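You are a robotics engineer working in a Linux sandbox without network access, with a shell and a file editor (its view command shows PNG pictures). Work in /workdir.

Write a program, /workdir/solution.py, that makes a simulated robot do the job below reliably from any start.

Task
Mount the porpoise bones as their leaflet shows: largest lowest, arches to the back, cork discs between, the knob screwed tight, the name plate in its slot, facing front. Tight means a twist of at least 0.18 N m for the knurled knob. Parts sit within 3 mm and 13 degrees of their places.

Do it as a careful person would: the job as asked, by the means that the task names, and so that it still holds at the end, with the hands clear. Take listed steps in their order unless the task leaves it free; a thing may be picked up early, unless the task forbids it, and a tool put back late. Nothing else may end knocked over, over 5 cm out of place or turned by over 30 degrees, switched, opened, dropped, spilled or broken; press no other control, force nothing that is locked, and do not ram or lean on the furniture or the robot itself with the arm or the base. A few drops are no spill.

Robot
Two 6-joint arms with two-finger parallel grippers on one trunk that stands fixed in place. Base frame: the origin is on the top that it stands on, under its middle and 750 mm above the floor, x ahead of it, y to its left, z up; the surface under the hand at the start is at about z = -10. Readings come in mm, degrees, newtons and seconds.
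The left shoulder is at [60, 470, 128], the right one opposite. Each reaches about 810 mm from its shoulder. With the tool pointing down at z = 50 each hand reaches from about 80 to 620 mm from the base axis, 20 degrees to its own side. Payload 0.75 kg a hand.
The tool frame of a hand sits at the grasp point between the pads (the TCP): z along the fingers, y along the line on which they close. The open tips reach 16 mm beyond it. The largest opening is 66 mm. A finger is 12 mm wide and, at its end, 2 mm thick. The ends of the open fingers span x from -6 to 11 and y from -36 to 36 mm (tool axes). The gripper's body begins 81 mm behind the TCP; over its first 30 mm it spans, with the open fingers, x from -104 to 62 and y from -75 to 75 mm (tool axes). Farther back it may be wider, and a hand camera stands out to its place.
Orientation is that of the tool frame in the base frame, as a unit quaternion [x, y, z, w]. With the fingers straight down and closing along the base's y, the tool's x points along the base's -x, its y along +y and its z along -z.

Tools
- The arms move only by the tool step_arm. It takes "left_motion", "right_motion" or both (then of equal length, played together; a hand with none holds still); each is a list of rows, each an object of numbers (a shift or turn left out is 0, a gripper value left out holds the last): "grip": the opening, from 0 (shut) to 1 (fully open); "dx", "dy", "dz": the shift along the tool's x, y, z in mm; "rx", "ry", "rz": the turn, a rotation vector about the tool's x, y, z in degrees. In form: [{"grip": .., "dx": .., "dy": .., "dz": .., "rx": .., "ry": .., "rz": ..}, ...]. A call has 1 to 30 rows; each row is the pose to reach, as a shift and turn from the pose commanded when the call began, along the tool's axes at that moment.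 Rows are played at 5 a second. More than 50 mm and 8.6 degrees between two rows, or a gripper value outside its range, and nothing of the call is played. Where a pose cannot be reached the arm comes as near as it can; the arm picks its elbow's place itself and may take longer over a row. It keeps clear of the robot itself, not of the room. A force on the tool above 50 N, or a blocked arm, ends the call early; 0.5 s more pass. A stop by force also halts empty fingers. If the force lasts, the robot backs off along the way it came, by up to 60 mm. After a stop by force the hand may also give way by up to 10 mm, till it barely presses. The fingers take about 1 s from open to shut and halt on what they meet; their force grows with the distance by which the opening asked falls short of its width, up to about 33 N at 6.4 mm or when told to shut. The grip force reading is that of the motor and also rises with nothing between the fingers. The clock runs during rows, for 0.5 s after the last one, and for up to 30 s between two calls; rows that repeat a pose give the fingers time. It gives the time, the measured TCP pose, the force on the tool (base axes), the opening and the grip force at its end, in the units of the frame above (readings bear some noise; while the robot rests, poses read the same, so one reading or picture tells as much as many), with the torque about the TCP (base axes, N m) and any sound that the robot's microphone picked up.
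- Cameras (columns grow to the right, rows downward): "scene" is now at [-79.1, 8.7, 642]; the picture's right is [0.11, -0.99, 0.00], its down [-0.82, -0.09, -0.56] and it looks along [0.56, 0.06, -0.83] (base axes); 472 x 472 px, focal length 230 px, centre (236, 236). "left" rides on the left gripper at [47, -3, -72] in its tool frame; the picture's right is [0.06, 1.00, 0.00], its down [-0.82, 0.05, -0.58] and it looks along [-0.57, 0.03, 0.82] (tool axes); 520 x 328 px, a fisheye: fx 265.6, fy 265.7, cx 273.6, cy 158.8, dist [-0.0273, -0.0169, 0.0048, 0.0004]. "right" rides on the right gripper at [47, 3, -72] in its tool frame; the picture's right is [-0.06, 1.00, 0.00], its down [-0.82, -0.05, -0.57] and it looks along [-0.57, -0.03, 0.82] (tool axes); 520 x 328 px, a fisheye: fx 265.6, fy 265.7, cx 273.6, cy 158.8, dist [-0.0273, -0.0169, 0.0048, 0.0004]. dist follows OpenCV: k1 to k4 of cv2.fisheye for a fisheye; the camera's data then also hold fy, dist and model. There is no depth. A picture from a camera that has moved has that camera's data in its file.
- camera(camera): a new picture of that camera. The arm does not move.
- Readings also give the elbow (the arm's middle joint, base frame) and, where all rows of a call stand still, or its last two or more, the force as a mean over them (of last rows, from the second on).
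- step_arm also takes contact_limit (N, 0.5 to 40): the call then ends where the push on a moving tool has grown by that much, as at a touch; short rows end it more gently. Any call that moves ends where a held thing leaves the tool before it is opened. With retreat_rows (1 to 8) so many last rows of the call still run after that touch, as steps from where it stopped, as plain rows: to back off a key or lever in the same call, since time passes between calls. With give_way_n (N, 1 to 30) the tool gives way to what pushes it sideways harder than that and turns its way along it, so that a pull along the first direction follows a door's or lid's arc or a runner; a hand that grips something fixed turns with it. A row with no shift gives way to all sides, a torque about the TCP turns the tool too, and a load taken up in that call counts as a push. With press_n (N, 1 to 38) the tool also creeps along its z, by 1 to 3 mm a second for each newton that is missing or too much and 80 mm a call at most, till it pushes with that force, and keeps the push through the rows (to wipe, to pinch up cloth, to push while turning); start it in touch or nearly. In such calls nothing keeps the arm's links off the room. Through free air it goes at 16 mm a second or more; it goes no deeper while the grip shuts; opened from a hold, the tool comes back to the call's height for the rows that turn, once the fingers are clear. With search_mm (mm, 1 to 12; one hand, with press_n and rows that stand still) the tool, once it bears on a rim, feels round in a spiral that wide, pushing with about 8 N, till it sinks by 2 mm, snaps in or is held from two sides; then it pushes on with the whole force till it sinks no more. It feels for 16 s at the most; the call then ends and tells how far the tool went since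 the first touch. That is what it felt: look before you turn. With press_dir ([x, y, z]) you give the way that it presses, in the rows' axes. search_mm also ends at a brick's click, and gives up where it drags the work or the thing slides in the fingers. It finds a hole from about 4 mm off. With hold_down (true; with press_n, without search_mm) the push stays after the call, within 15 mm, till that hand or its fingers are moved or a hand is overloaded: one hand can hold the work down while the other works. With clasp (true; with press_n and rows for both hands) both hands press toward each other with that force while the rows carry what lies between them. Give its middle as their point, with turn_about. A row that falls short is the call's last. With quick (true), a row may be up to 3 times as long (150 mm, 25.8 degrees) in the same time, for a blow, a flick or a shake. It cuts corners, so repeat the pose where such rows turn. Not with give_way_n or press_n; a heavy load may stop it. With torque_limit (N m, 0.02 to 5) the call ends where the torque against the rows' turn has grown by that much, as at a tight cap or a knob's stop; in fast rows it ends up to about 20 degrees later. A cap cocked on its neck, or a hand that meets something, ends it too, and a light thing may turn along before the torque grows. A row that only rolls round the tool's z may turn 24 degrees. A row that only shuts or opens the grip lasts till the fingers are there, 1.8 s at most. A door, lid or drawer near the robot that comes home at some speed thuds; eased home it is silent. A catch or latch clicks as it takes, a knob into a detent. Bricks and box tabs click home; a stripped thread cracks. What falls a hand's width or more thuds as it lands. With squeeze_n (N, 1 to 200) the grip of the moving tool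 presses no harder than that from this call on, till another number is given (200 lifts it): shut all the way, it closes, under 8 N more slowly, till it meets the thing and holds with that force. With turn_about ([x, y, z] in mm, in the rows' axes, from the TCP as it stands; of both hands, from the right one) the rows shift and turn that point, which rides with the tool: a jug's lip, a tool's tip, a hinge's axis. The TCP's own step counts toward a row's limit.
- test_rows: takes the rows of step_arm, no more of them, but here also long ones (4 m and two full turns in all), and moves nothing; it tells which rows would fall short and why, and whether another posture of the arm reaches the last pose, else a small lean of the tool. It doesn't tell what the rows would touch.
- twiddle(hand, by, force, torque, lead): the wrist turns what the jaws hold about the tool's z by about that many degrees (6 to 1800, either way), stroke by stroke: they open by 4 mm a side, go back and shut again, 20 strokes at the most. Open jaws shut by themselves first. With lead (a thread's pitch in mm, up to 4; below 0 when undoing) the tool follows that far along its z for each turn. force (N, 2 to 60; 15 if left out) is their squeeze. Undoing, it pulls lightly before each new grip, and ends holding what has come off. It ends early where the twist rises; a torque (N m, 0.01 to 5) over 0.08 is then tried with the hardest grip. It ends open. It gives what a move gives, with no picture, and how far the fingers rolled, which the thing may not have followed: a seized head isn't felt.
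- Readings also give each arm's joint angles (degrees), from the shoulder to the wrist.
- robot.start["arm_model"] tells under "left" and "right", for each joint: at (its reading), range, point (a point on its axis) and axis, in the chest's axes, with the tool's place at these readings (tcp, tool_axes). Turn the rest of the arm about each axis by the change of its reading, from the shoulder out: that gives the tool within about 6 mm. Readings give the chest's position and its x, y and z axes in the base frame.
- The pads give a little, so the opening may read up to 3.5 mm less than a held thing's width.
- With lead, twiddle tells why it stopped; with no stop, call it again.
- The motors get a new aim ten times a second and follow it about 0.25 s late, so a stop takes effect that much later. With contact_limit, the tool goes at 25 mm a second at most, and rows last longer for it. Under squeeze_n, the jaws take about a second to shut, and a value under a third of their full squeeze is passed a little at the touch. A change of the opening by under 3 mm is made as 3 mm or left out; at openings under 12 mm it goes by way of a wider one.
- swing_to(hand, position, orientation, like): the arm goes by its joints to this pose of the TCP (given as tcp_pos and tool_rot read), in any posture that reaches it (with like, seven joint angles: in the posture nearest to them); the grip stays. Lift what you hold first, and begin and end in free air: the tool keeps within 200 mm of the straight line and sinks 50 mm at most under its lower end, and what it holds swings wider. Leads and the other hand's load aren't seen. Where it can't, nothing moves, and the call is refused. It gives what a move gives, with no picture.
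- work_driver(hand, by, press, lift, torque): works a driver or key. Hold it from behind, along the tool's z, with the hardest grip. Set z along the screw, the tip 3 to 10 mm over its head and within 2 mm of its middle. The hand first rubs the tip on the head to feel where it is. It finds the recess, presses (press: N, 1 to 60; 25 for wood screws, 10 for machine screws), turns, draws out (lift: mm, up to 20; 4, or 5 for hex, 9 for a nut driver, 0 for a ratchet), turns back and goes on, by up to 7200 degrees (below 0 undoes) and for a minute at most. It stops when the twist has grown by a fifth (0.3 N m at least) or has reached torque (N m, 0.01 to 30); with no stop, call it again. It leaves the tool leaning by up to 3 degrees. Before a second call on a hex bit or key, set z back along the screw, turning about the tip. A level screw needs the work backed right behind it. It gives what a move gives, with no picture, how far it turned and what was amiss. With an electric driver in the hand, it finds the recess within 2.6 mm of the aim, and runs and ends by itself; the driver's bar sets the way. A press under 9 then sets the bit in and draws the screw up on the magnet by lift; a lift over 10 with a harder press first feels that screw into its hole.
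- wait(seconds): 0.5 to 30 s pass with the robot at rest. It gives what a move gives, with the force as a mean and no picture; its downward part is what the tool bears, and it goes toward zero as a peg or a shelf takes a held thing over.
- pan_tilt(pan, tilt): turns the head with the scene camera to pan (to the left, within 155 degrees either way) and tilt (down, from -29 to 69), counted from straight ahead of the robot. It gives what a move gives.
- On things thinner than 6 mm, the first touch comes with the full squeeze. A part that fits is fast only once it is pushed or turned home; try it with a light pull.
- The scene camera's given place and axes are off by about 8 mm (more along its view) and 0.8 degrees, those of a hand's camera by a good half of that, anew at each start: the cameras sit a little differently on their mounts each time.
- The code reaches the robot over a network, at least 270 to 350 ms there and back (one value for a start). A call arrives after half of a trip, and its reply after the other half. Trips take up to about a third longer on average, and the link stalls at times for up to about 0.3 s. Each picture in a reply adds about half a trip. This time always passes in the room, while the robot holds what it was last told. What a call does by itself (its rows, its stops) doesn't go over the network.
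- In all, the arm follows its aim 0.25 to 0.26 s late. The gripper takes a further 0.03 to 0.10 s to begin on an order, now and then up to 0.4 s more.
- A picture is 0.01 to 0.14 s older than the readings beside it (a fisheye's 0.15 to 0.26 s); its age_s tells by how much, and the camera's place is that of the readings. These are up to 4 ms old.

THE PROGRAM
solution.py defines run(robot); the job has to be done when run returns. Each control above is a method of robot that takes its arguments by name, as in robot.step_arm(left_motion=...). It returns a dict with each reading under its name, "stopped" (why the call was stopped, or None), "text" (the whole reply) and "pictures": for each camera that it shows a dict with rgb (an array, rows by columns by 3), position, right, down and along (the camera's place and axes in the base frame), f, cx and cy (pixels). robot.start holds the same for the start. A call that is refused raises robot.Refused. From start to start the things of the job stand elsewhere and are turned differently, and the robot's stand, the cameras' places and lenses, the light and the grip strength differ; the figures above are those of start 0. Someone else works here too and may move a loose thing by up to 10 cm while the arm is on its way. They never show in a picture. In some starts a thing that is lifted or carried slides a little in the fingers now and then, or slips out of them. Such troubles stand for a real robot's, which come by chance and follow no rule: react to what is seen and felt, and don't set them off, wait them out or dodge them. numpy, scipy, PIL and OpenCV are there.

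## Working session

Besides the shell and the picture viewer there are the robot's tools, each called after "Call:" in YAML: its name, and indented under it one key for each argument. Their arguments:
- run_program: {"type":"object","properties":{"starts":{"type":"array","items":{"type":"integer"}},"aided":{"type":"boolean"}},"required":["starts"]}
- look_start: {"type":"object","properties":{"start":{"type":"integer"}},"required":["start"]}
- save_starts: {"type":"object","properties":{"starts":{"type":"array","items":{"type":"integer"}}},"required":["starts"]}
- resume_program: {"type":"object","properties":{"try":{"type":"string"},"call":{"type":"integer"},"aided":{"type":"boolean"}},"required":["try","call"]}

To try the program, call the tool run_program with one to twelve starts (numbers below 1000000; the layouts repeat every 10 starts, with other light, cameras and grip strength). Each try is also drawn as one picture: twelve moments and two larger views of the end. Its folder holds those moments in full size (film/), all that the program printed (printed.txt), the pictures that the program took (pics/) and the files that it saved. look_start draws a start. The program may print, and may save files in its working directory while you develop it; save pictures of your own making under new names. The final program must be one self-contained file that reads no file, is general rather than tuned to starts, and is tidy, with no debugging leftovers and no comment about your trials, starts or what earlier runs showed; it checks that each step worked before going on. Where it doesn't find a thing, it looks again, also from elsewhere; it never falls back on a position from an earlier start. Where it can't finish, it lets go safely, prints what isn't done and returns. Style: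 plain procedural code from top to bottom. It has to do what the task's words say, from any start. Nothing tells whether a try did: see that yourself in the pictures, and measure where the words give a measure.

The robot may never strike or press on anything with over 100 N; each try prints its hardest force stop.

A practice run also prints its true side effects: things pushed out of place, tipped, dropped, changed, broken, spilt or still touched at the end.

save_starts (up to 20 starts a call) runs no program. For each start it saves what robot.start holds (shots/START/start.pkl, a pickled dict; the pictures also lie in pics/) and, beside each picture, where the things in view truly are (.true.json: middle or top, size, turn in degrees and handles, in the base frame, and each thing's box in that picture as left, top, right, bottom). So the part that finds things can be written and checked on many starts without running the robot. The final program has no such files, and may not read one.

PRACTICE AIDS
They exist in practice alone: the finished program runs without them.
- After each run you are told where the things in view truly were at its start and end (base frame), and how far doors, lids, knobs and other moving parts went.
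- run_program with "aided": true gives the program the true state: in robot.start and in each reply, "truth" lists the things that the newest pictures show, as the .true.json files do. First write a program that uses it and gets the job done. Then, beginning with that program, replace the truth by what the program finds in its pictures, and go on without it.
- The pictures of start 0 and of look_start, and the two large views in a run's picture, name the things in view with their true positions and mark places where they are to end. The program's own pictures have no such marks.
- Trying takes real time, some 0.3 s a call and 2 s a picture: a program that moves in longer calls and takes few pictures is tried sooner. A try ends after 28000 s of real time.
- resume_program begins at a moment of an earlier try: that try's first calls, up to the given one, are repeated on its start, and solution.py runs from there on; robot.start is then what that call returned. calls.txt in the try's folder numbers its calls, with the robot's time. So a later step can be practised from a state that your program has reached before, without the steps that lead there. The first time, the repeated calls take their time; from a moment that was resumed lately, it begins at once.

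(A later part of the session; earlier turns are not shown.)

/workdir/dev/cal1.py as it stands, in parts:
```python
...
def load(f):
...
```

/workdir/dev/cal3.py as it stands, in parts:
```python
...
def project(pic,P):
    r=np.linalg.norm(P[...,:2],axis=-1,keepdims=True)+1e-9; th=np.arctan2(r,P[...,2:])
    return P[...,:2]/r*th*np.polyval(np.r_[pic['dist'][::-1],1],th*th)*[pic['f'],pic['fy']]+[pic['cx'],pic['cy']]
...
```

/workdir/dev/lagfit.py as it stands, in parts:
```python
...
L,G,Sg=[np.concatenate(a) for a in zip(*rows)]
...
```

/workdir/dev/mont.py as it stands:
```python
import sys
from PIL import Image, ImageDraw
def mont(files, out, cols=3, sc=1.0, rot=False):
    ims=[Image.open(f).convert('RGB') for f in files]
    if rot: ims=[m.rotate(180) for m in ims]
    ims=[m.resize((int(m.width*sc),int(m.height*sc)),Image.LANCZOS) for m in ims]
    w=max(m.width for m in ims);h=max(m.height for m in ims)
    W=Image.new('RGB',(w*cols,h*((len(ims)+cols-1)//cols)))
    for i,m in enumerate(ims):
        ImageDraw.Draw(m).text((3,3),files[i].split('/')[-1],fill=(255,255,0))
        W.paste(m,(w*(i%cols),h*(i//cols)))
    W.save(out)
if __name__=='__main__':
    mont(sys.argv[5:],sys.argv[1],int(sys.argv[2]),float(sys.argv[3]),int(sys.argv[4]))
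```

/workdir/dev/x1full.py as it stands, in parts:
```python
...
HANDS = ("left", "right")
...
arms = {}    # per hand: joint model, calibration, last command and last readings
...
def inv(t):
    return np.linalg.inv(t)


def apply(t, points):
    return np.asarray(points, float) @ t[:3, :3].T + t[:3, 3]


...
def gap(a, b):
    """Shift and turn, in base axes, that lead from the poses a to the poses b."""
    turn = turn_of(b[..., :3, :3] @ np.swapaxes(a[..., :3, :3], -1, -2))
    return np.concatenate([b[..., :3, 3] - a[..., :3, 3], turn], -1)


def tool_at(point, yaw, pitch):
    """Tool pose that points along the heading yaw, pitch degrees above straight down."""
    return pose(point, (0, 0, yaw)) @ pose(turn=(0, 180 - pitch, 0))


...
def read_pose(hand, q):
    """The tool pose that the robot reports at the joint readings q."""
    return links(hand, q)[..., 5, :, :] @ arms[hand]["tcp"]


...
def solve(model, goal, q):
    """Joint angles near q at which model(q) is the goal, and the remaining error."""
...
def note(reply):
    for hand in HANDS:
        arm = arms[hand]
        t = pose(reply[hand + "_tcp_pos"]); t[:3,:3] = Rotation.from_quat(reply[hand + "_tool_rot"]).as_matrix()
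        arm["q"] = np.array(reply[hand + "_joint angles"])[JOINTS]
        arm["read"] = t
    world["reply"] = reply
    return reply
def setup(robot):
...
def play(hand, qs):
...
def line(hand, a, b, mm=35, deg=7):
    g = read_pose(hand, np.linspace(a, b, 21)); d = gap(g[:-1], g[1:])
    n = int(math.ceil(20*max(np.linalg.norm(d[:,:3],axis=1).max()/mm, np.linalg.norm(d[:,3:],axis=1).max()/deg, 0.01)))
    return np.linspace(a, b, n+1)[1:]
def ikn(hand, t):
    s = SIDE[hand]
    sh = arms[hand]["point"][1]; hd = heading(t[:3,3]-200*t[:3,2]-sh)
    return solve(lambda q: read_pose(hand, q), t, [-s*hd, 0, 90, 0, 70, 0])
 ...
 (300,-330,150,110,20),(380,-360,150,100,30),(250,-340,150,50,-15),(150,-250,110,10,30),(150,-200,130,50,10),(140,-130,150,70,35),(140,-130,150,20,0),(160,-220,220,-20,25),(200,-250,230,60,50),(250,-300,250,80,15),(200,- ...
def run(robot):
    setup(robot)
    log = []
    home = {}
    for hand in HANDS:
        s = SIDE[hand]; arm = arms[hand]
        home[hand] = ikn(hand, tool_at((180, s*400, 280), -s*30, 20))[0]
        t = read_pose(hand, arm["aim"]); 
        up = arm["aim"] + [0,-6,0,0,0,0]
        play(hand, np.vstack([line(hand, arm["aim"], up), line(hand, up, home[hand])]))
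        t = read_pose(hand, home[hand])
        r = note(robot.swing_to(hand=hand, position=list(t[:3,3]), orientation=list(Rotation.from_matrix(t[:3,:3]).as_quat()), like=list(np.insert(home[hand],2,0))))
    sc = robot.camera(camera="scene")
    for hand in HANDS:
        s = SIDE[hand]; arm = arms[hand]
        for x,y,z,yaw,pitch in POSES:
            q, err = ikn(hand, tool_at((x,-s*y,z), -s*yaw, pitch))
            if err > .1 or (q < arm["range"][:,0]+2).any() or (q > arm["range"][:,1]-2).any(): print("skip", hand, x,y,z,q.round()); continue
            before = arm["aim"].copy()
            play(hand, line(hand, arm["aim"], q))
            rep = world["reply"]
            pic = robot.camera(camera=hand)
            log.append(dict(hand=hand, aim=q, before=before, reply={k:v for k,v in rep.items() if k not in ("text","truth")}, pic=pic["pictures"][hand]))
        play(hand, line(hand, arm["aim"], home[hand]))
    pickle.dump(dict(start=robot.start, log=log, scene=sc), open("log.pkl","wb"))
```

```bash
cd /workdir; cat > dev/mos1.py <<'E'
from cal3 import *
import json
O=pickle.load(open('dev/cal2.pkl','rb')); tiles=[]
for o in O[:6]:
    D,V=load(o['f']); st=int(o['f'].split('start')[1].split('/')[0])
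    tr=json.load(open('shots/%d/pics/000_scene.true.json'%st))['things']
    z0=[t for t in tr if 'knob' in t['name']][0]['foot_top_z'][0]
    xs=np.arange(620,40,-1.2); ys=np.arange(360,-460,-1.6*.75)
    P=np.stack(np.meshgrid(xs,ys,indexing='ij')+(np.full((len(xs),len(ys)),z0+11.),),-1)
    st_=[]
    for hand in HANDS:
        E=[(e,c) for e,c in zip(V,o['C0']) if e['hand']==hand]
        mx=np.percentile(np.array([e['pic']['rgb'].max(2) for e,c in E]),85,axis=0)
        mask=cv2.erode((mx>125).astype(np.uint8),np.ones((9,9),np.uint8))
        for e,c in E:
            Q=apply(inv(c),P); uv=project(e['pic'],Q).astype(np.float32)
            im=cv2.remap(e['pic']['rgb'],uv,None,cv2.INTER_LINEAR).astype(np.float32)
            ok=cv2.remap(mask,uv,None,cv2.INTER_NEAREST)>0
            d=P-c[:3,3]; ok&=(-d[...,2]/np.linalg.norm(d,axis=-1)>0.68)&(Q[...,2]>0)
            im[~ok]=np.nan; st_.append(im)
    import warnings; warnings.simplefilter('ignore')
    m=np.nan_to_num(np.nanmedian(np.array(st_),0)).astype(np.uint8)
    tiles.append(m)
cv2.imwrite('v/m1.png',np.vstack([np.hstack(tiles[i:i+2]) for i in range(0,6,2)])[...,::-1])
E
time python3 dev/mos1.py
```

```text
real	0m25.655s
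user	0m22.297s
sys	0m3.605s
```

View /workdir/v/m1.png

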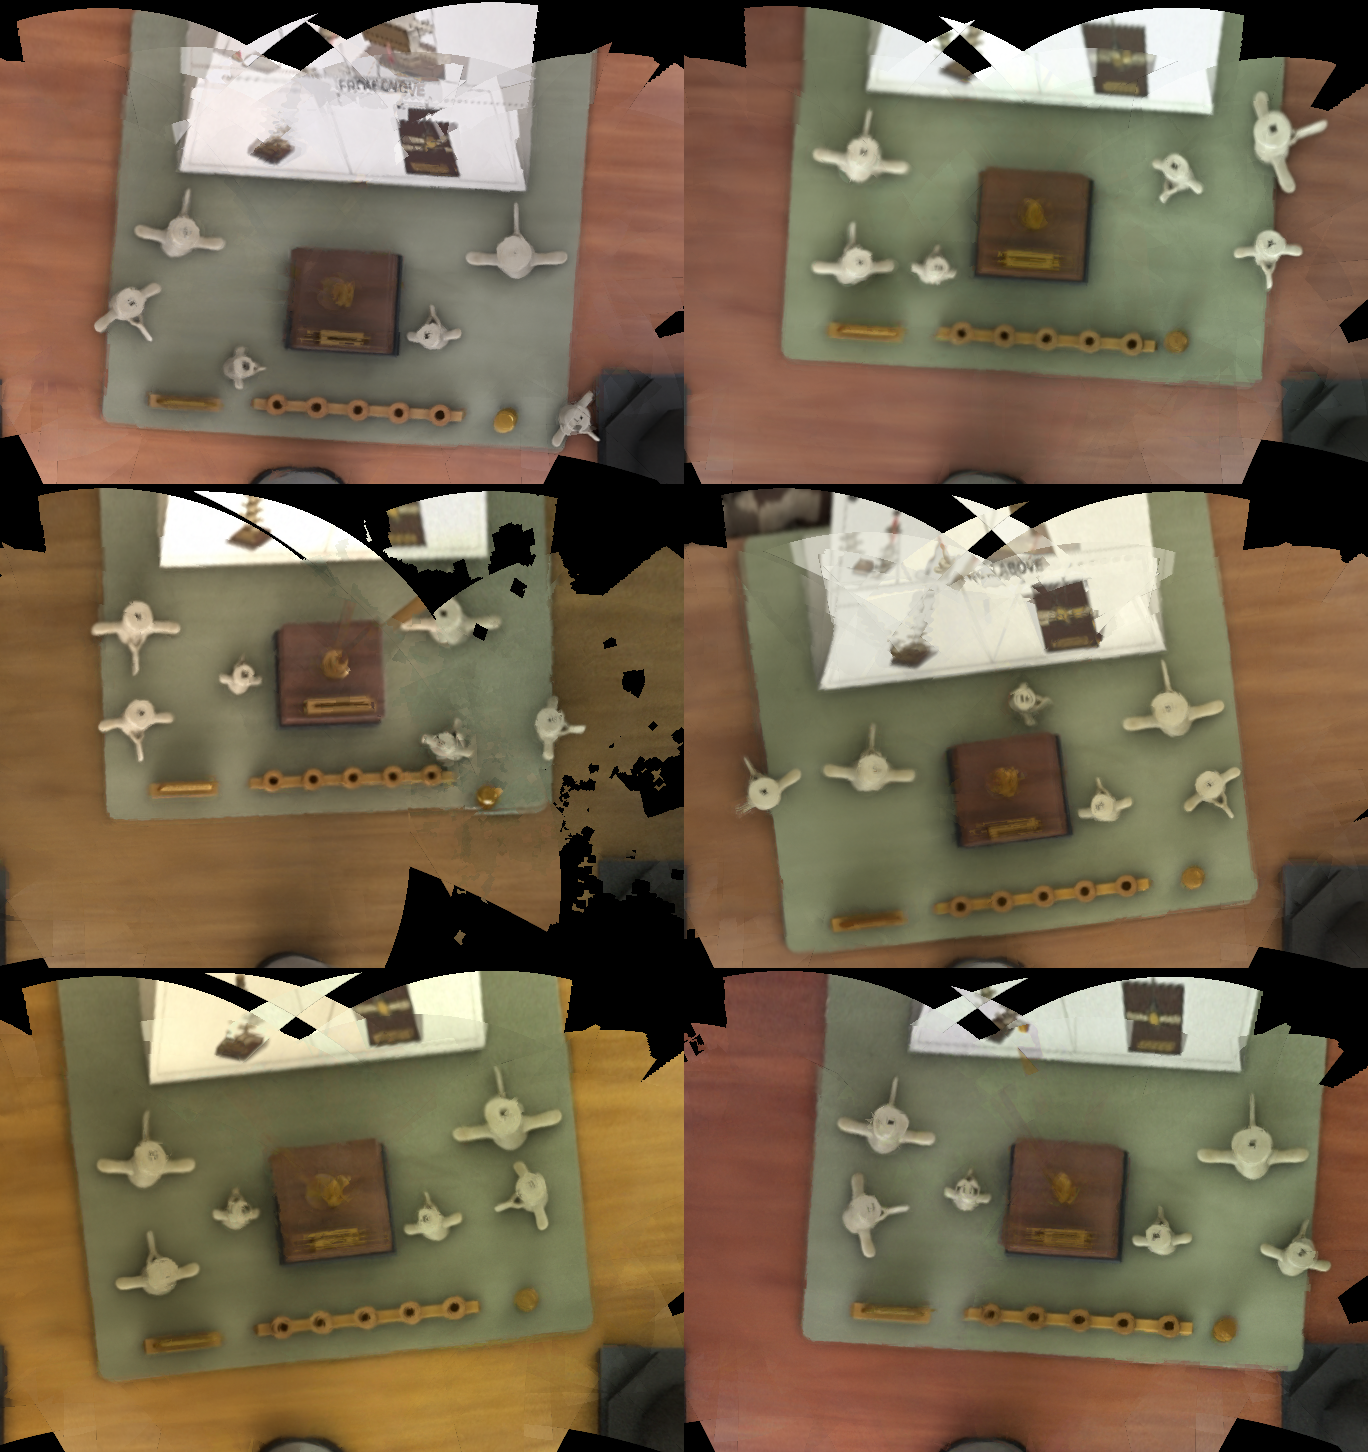

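```bash
cd /workdir; python3 - <<'E'
import cv2,numpy as np
def crop(f,cx,cy,w,h,s):
    im=cv2.imread(f)[::-1,::-1]
    im=cv2.copyMakeBorder(im,100,100,100,100,cv2.BORDER_CONSTANT)
    return cv2.resize(im[100+cy-h//2:100+cy+h//2,100+cx-w//2:100+cx+w//2],None,fx=s,fy=s,interpolation=cv2.INTER_CUBIC)
a=crop('runs/003_start0/b2.png',245,240,240,170,3.25)
b=crop('runs/003_start0/b3.png',270,245,240,170,3.25)
c=crop('runs/003_start0/b4.png',235,260,240,170,3.25)
d=crop('runs/003_start0/plate.png',290,70,240,170,3.25)
cv2.imwrite('v/m1.png',np.vstack([np.hstack([a,b]),np.hstack([c,d])]))
E
python3 dev/mont.py v/m2.png 3 1 1 runs/006_start0/{largest_b,largest_c,largest_d,largest_e,p0,p1}.png
```

```text
(no output)
```

View /workdir/v/m1.png

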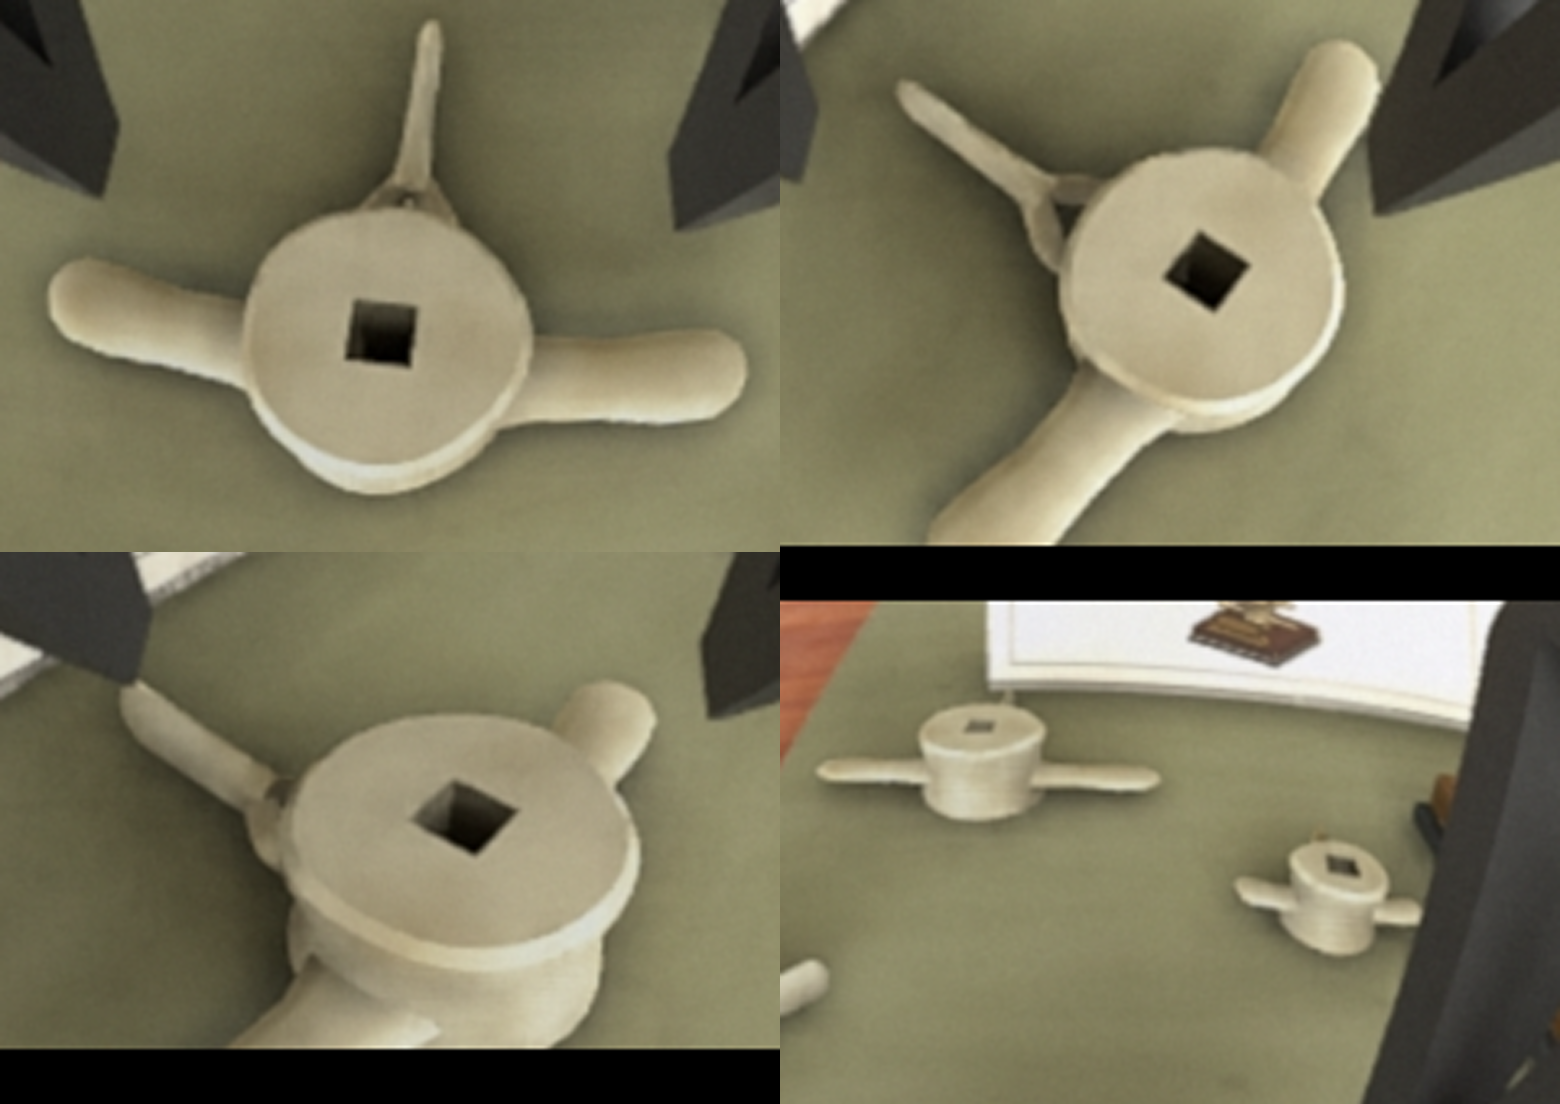

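```bash
cd /workdir; cat >> dev/lagfit.py <<'E'
print()
for j in range(6):
    for side in (0.1,):
        tq=0.6*G[:,0,j]+0.6*G[:,1,j]+0.7*(G[:,2,j]+side*G[:,3,j])
        for name,A in (('lump',np.c_[tq,Sg[:,j]]),('lump+c',np.c_[tq,Sg[:,j],np.ones(len(L))]),('loadfric',np.c_[tq,Sg[:,j],Sg[:,j]*abs(tq)])):
            x=np.linalg.lstsq(A,L[:,j],rcond=1e-4)[0]
            print(j,name,x,(A@x-L[:,j]).std().round(3), 'tq range',tq.min().round(3),tq.max().round(3))
E
python3 dev/lagfit.py | tail -18
python3 - <<'E'
import pickle,numpy as np,cv2
D=pickle.load(open('runs/009_start1/log.pkl','rb'))
E=[e for e in D['log'] if e['hand']=='right']
ims=[E[i]['pic']['rgb'][::-1,::-1,::-1] for i in (0,6,15,20,7,14)]
cv2.imwrite('v/m1.png',np.vstack([np.hstack(ims[i:i+3]) for i in range(0,6,3)]))
E
```

```text
0 lump [0.    0.316] 0.23 tq range 0.0 0.0
0 lump+c [0.    0.317 0.028] 0.23 tq range 0.0 0.0
0 loadfric [0.    0.316 0.   ] 0.23 tq range 0.0 0.0
1 lump [-1.272  0.447] 0.232 tq range 0.078 0.679
1 lump+c [-1.193  0.441 -0.031] 0.232 tq range 0.078 0.679
1 loadfric [-1.426  0.127  0.94 ] 0.202 tq range 0.078 0.679
2 lump [-1.602  0.589] 0.249 tq range 0.334 0.442
2 lump+c [-1.352  0.587 -0.097] 0.249 tq range 0.334 0.442
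2 loadfric [-1.627 -0.209  2.054] 0.243 tq range 0.334 0.442
3 lump [-7.222  0.271] 0.254 tq range -0.034 0.032
3 lump+c [-7.562  0.263  0.035] 0.254 tq range -0.034 0.032
3 loadfric [-2.304  0.25   5.97 ] 0.254 tq range -0.034 0.032
4 lump [-5.319  0.207] 0.244 tq range -0.013 0.052
4 lump+c [-6.315  0.196  0.031] 0.244 tq range -0.013 0.052
4 loadfric [-3.316  0.147  4.417] 0.239 tq range -0.013 0.052
5 lump [-0.     0.451] 0.369 tq range -0.0 0.0
5 lump+c [-0.     0.455  0.025] 0.369 tq range -0.0 0.0
5 loadfric [-0.     0.451  0.   ] 0.369 tq range -0.0 0.0
```

View /workdir/v/m1.png

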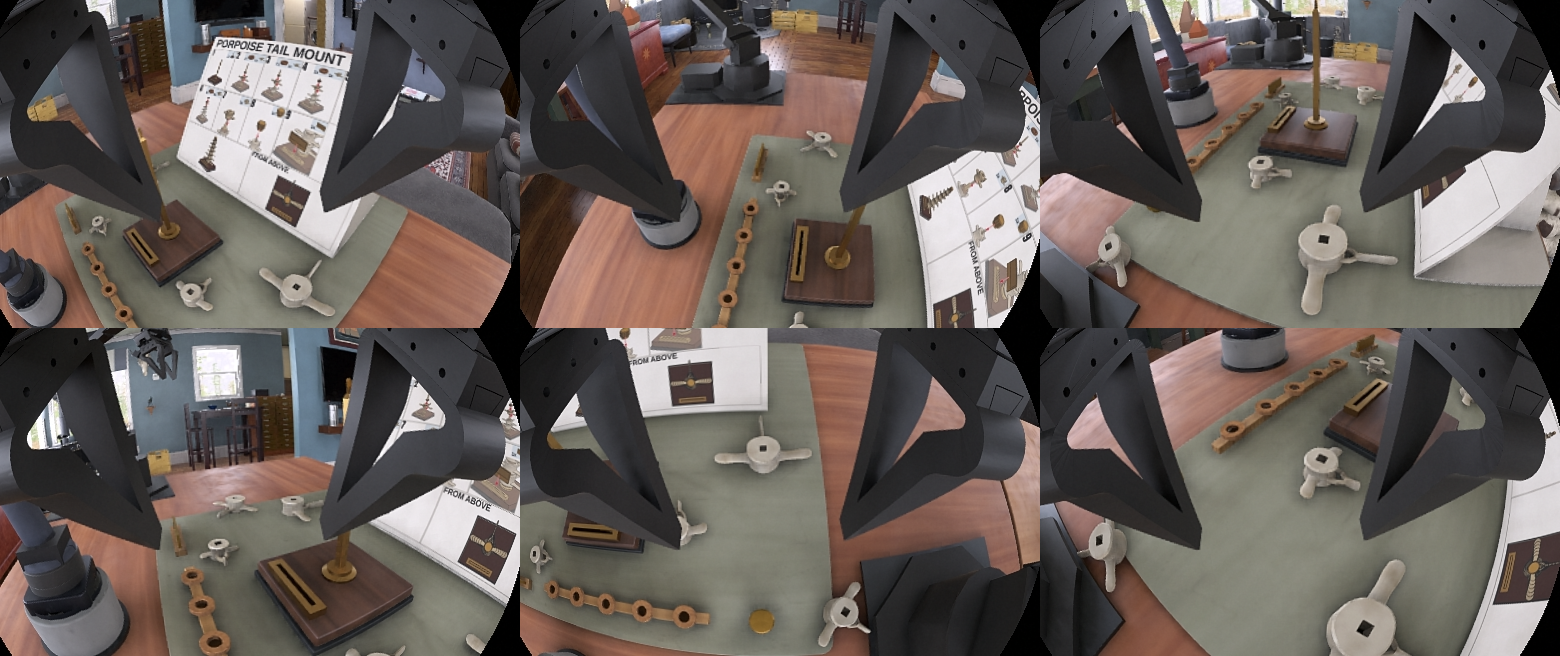

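```bash
cd /workdir; python3 - <<'E'
s=open('dev/x1full.py').read()
i=s.index('def run(robot):')
s=s[:i]+'''def run(robot):
    setup(robot)
    log = []
    hand="right"; arm=arms[hand]
    home = ikn(hand, tool_at((250, -200, 260), 45, 32))[0]
    l=arms["left"]; up=l["aim"]+[0,-6,0,0,0,0]
    play("left", np.vstack([line("left", l["aim"], up), line("left", up, ikn("left", tool_at((180, 400, 280), -30, 20))[0])]))
    up = arm["aim"] + [0,-6,0,0,0,0]
    play(hand, np.vstack([line(hand, arm["aim"], up), line(hand, up, home)]))
    t = read_pose(hand, home)
    r = note(robot.swing_to(hand=hand, position=list(t[:3,3]), orientation=list(Rotation.from_matrix(t[:3,:3]).as_quat()), like=list(np.insert(home,2,0))))
    rng=np.random.default_rng(1); sgn=np.ones(6)
    for i in range(300):
        mode=i//100
        sgn=np.where(rng.random(6)<.25,-sgn,sgn); sgn=np.where(np.abs(arm["aim"]-home)>2,-np.sign(arm["aim"]-home),sgn)
        step=sgn*rng.uniform(0.03,0.6,6)*(rng.random(6)<.6)*(1+(rng.random(6)<.2))
        a=arm["aim"]; n=(1,4,1)[mode]
        rows=np.linspace(a,a+step,n+1)[1:]
        if mode==2: rows=np.vstack([rows]*4)
        play(hand, rows)
        log.append((arm["aim"].copy(), solve(lambda q: read_pose(hand,q), arm["read"], arm["q"])[0], arm["q"].copy()))
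    pickle.dump(np.array(log), open("log.pkl","wb"))
'''
open('solution.py','w').write(s)
E
```

```text
(no output)
```

Call:
run_program:
  starts: [3]

```text
start 3: the program ran to its end; ended at 428 s after 303 calls; force stops 0; side effects: none; picture: runs/010_start3/film.png
truly, at the start (base frame, mm): largest vertebra middle [363.0, -323.0, 9.0], turned -92.0 degrees; cork disc middle [158.0, 18.0, 10.0], turned -89.0 degrees; second largest vertebra middle [357.0, 141.0, 11.0], turned -95.0 degrees; cork disc middle [159.0, -29.0, 10.0], turned -89.0 degrees; third largest vertebra middle [243.0, 228.0, 7.0], turned 73.0 degrees; cork disc middle [160.0, -75.0, 10.0], turned -89.0 degrees; third smallest vertebra middle [199.0, -328.0, 6.0], turned -5.0 degrees; cork disc middle [161.0, -122.0, 10.0], turned -89.0 degrees; second smallest vertebra middle [328.0, -204.0, 10.0], turned 99.0 degrees; cork disc middle [162.0, -169.0, 10.0], turned -89.0 degrees; smallest vertebra middle [210.0, 113.0, 9.0], turned -105.0 degrees; name plate middle [152.0, 121.0, 13.0], turned -89.0 degrees; knurled knob middle [155.0, -260.0, 10.0], turned -76.0 degrees; bone display stand middle [281.0, -50.0, 95.0], turned -89.0 degrees; tail bone leaflet middle [508.0, -44.0, 127.0], turned -89.0 degrees; tail bone project board middle [365.0, -48.0, 1.0], turned -89.0 degrees
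truly, at the end (base frame, mm): largest vertebra middle [363.0, -323.0, 9.0], turned -92.0 degrees; cork disc middle [158.0, 18.0, 10.0], turned -89.0 degrees; second largest vertebra middle [357.0, 141.0, 11.0], turned -95.0 degrees; cork disc middle [159.0, -29.0, 10.0], turned -89.0 degrees; third largest vertebra middle [243.0, 228.0, 7.0], turned 73.0 degrees; cork disc middle [160.0, -75.0, 10.0], turned -89.0 degrees; third smallest vertebra middle [199.0, -328.0, 6.0], turned -5.0 degrees; cork disc middle [161.0, -122.0, 10.0], turned -89.0 degrees; second smallest vertebra middle [328.0, -204.0, 10.0], turned 99.0 degrees; cork disc middle [162.0, -169.0, 10.0], turned -89.0 degrees; smallest vertebra middle [210.0, 113.0, 9.0], turned -105.0 degrees; name plate middle [152.0, 121.0, 13.0], turned -89.0 degrees; knurled knob middle [155.0, -260.0, 10.0], turned -76.0 degrees; bone display stand middle [281.0, -50.0, 95.0], turned -89.0 degrees; tail bone project board middle [365.0, -48.0, 1.0], turned -89.0 degrees; tail bone leaflet middle [508.0, -44.0, 127.0], turned -89.0 degrees
```

```bash
cd /workdir; cat > dev/plot.py <<'E'
import numpy as np, cv2
def scatter(series, xr, yr, size=(500,330), title='', line=False):
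    im=np.full((size[1],size[0],3),255,np.uint8)
    f=lambda x,y:(int((x-xr[0])/(xr[1]-xr[0])*size[0]),int(size[1]-(y-yr[0])/(yr[1]-yr[0])*size[1]))
    cv2.line(im,f(xr[0],0),f(xr[1],0),(180,180,180));cv2.line(im,f(0,yr[0]),f(0,yr[1]),(180,180,180))
    for (x,y),c in zip(series,[(255,0,0),(0,150,0),(0,0,255),(0,0,0),(200,0,200),(0,180,220)]):
        p=[f(a,b) for a,b in zip(x,y) if np.isfinite(a+b)]
        for k,a in enumerate(p):
            cv2.circle(im,a,2,c,-1)
            if line and k: cv2.line(im,p[k-1],a,c)
    cv2.putText(im,'%s x%s y%s'%(title,xr,yr),(4,14),0,.42,(0,0,0)); cv2.rectangle(im,(0,0),(size[0]-1,size[1]-1),(0,0,0))
    return im
def grid(tiles,cols,out):
    h=max(t.shape[0] for t in tiles);w=max(t.shape[1] for t in tiles)
    tiles=[cv2.copyMakeBorder(t,0,h-t.shape[0],0,w-t.shape[1],0) for t in tiles]
    while len(tiles)%cols: tiles.append(np.zeros_like(tiles[0]))
    cv2.imwrite(out,np.vstack([np.hstack(tiles[i:i+cols]) for i in range(0,len(tiles),cols)]))
E
python3 - <<'E'
import pickle,numpy as np,sys
sys.path.insert(0,'dev'); from plot import *
L=pickle.load(open('runs/010_start3/log.pkl','rb')); a=L[:,0];q=L[:,1]
T=[]
for j in range(6):
    pre=a[1:,j]-q[:-1,j]; post=a[1:,j]-q[1:,j]; un=np.abs(a[1:,j]-a[:-1,j])<1e-6; m=np.arange(1,300)//100
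    T.append(scatter([(pre[(m==k)&~un],post[(m==k)&~un]) for k in range(3)]+[(pre[un],post[un])],(-2.2,1.5),(-1.6,1),title='j%d lag after vs before'%j))
grid(T,3,'v/m1.png')
E
```

```text
(no output)
```

View /workdir/v/m1.png

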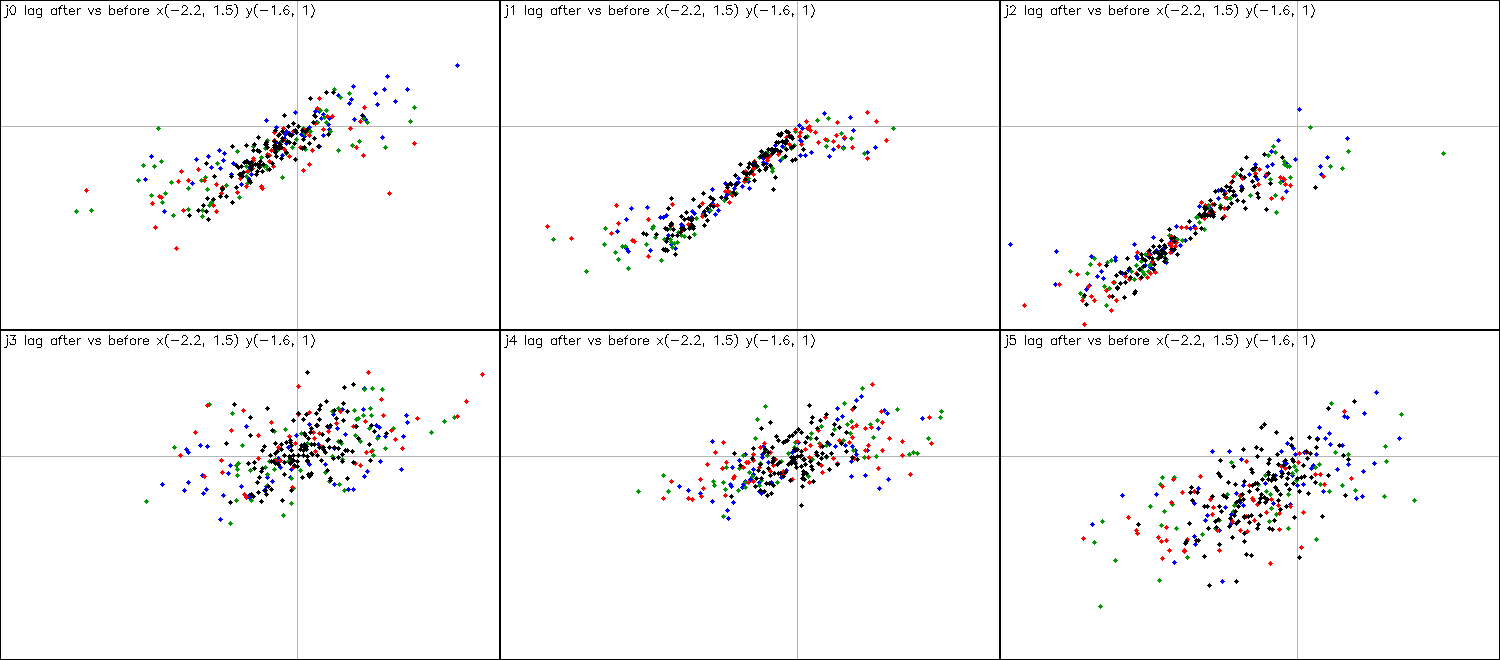

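```bash
cd /workdir; python3 - <<'E'
import pickle,numpy as np,sys
sys.path.insert(0,'dev'); from plot import *
import x1full as s
np.set_printoptions(precision=2,suppress=True,linewidth=200)
class R: pass
r=R(); r.start=pickle.load(open('shots/3/start.pkl','rb')); s.setup(r)
L=pickle.load(open('runs/010_start3/log.pkl','rb')); a=L[:,0];q=L[:,1]
T=[];res=[]
from scipy.optimize import least_squares
for j in range(6):
    f=lambda x: q[1:,j]-np.clip(q[:-1,j],a[1:,j]-x[0]-x[1],a[1:,j]-x[0]+x[1])
    x=least_squares(f,[np.mean(a[:,j]-q[:,j]),.2]).x; e=f(x); res.append(e)
    print(j,x,e.std(),[np.corrcoef(e[k:],e[:-k])[0,1].round(2) for k in (1,2,3,5,10)], 'q-reading',(q[:,j]-L[:,2,j]).std())
    T.append(scatter([(np.arange(300),a[:,j]-q[:,j]),(np.arange(299),e+.6)],(0,300),(-1.6,1),title='j%d lag, resid'%j,line=True))
res=np.array(res).T
print(np.corrcoef(res.T))
A=s.read_pose('right',q[1:]);B=s.read_pose('right',q[1:]-res); g=s.gap(A,B); print(g.std(0)); print(np.corrcoef(g.T))
grid(T,3,'v/m1.png')
E
```

```text
0 [-0.23  0.26] 0.1386195655197069 [np.float64(0.14), np.float64(0.16), np.float64(0.16), np.float64(0.12), np.float64(0.14)] q-reading 0.05563959744847739
1 [-0.47  0.38] 0.08675419250077097 [np.float64(0.11), np.float64(0.08), np.float64(0.23), np.float64(0.03), np.float64(0.07)] q-reading 0.043075007143737826
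2 [-0.79  0.43] 0.10615848936161498 [np.float64(0.12), np.float64(0.1), np.float64(0.12), np.float64(-0.0), np.float64(-0.0)] q-reading 0.049054948510602985
3 [0.05 0.11] 0.20060983938603222 [np.float64(0.01), np.float64(0.1), np.float64(0.04), np.float64(0.09), np.float64(0.09)] q-reading 0.08015273528455265
4 [0.01 0.13] 0.15606004771110324 [np.float64(-0.02), np.float64(0.05), np.float64(0.1), np.float64(-0.04), np.float64(-0.05)] q-reading 0.06209559918442604
5 [-0.29  0.2 ] 0.2292011324054987 [np.float64(0.08), np.float64(0.1), np.float64(-0.04), np.float64(0.14), np.float64(0.09)] q-reading 0.10116252110256663
[[ 1.   -0.13  0.14 -0.58  0.    0.56]
 [-0.13  1.   -0.45  0.07  0.19 -0.05]
 [ 0.14 -0.45  1.   -0.1  -0.47  0.05]
 [-0.58  0.07 -0.1   1.    0.02 -0.68]
 [ 0.    0.19 -0.47  0.02  1.    0.02]
 [ 0.56 -0.05  0.05 -0.68  0.02  1.  ]]
[0.61 0.54 0.62 0.15 0.16 0.17]
[[ 1.   -0.25  0.17  0.03 -0.35 -0.42]
 [-0.25  1.    0.21  0.51 -0.07  0.35]
 [ 0.17  0.21  1.    0.52 -0.37 -0.06]
 [ 0.03  0.51  0.52  1.   -0.05 -0.07]
 [-0.35 -0.07 -0.37 -0.05  1.   -0.1 ]
 [-0.42  0.35 -0.06 -0.07 -0.1   1.  ]]
```

View /workdir/v/m1.png

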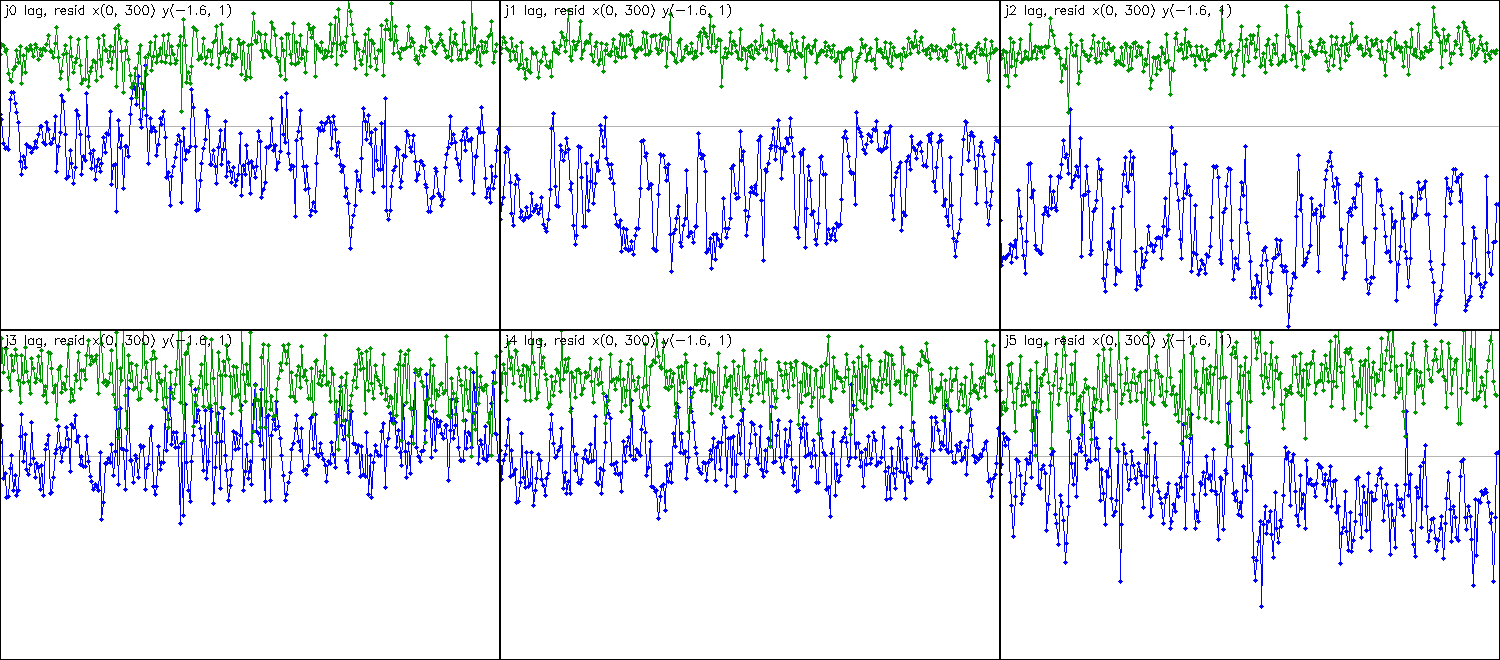

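```bash
cd /workdir; python3 - <<'E'
import pickle,numpy as np,sys
sys.path.insert(0,'dev')
import x1full as s
np.set_printoptions(precision=2,suppress=True,linewidth=200)
class R: pass
r=R(); r.start=pickle.load(open('shots/3/start.pkl','rb')); s.setup(r)
L=pickle.load(open('runs/010_start3/log.pkl','rb')); a=L[:,0];q=L[:,1]
from scipy.optimize import least_squares
res=[]
for j in range(6):
    f=lambda x: q[1:,j]-np.clip(q[:-1,j],a[1:,j]-x[0]-x[1],a[1:,j]-x[0]+x[1])
    x=least_squares(f,[np.mean(a[:,j]-q[:,j]),.2]).x; res.append(f(x))
res=np.array(res).T
g=s.gap(s.read_pose('right',q[1:]),s.read_pose('right',q[1:]-res))
st=s.gap(s.read_pose('right',a[:-1]),s.read_pose('right',a[1:])); d=np.linalg.norm(st[:,:3],axis=1); w=np.linalg.norm(st[:,3:],axis=1)
for lo,hi in ((0,.01),(.01,.5),(.5,1),(1,2),(2,3),(3,4.5),(4.5,7),(7,20)):
    k=(d>=lo)&(d<hi); print('mm',lo,hi,k.sum(),np.sqrt((g[k]**2).mean(0)) if k.any() else '')
for lo,hi in ((0,.01),(.01,.2),(.2,.4),(.4,.7),(.7,1),(1,3)):
    k=(w>=lo)&(w<hi); print('deg',lo,hi,k.sum(),np.sqrt((g[k]**2).mean(0)) if k.any() else '')
for m in range(3): print(m,g[m*100:m*100+99].std(0))
print(s.gap(s.read_pose('right',q),s.read_pose('right',L[:,2])).std(0))
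E
```

```text
mm 0 0.01 3 [0.2  0.09 0.11 0.19 0.12 0.32]
mm 0.01 0.5 6 [0.49 0.4  0.42 0.15 0.16 0.21]
mm 0.5 1 11 [0.58 0.66 0.35 0.16 0.18 0.22]
mm 1 2 45 [0.51 0.51 0.49 0.15 0.12 0.15]
mm 2 3 71 [0.56 0.56 0.6  0.15 0.16 0.18]
mm 3 4.5 84 [0.68 0.53 0.63 0.15 0.16 0.16]
mm 4.5 7 61 [0.64 0.55 0.64 0.16 0.16 0.17]
mm 7 20 18 [0.73 0.59 1.03 0.15 0.13 0.15]
deg 0 0.01 0 
deg 0.01 0.2 13 [0.41 0.31 0.46 0.08 0.12 0.16]
deg 0.2 0.4 39 [0.57 0.58 0.6  0.15 0.14 0.13]
deg 0.4 0.7 104 [0.52 0.54 0.51 0.15 0.15 0.2 ]
deg 0.7 1 84 [0.69 0.53 0.62 0.17 0.16 0.16]
deg 1 3 59 [0.7  0.59 0.83 0.15 0.17 0.15]
0 [0.63 0.53 0.57 0.15 0.14 0.18]
1 [0.63 0.53 0.7  0.16 0.17 0.18]
2 [0.54 0.55 0.58 0.14 0.15 0.15]
[0.19 0.2  0.26 0.06 0.05 0.06]
```

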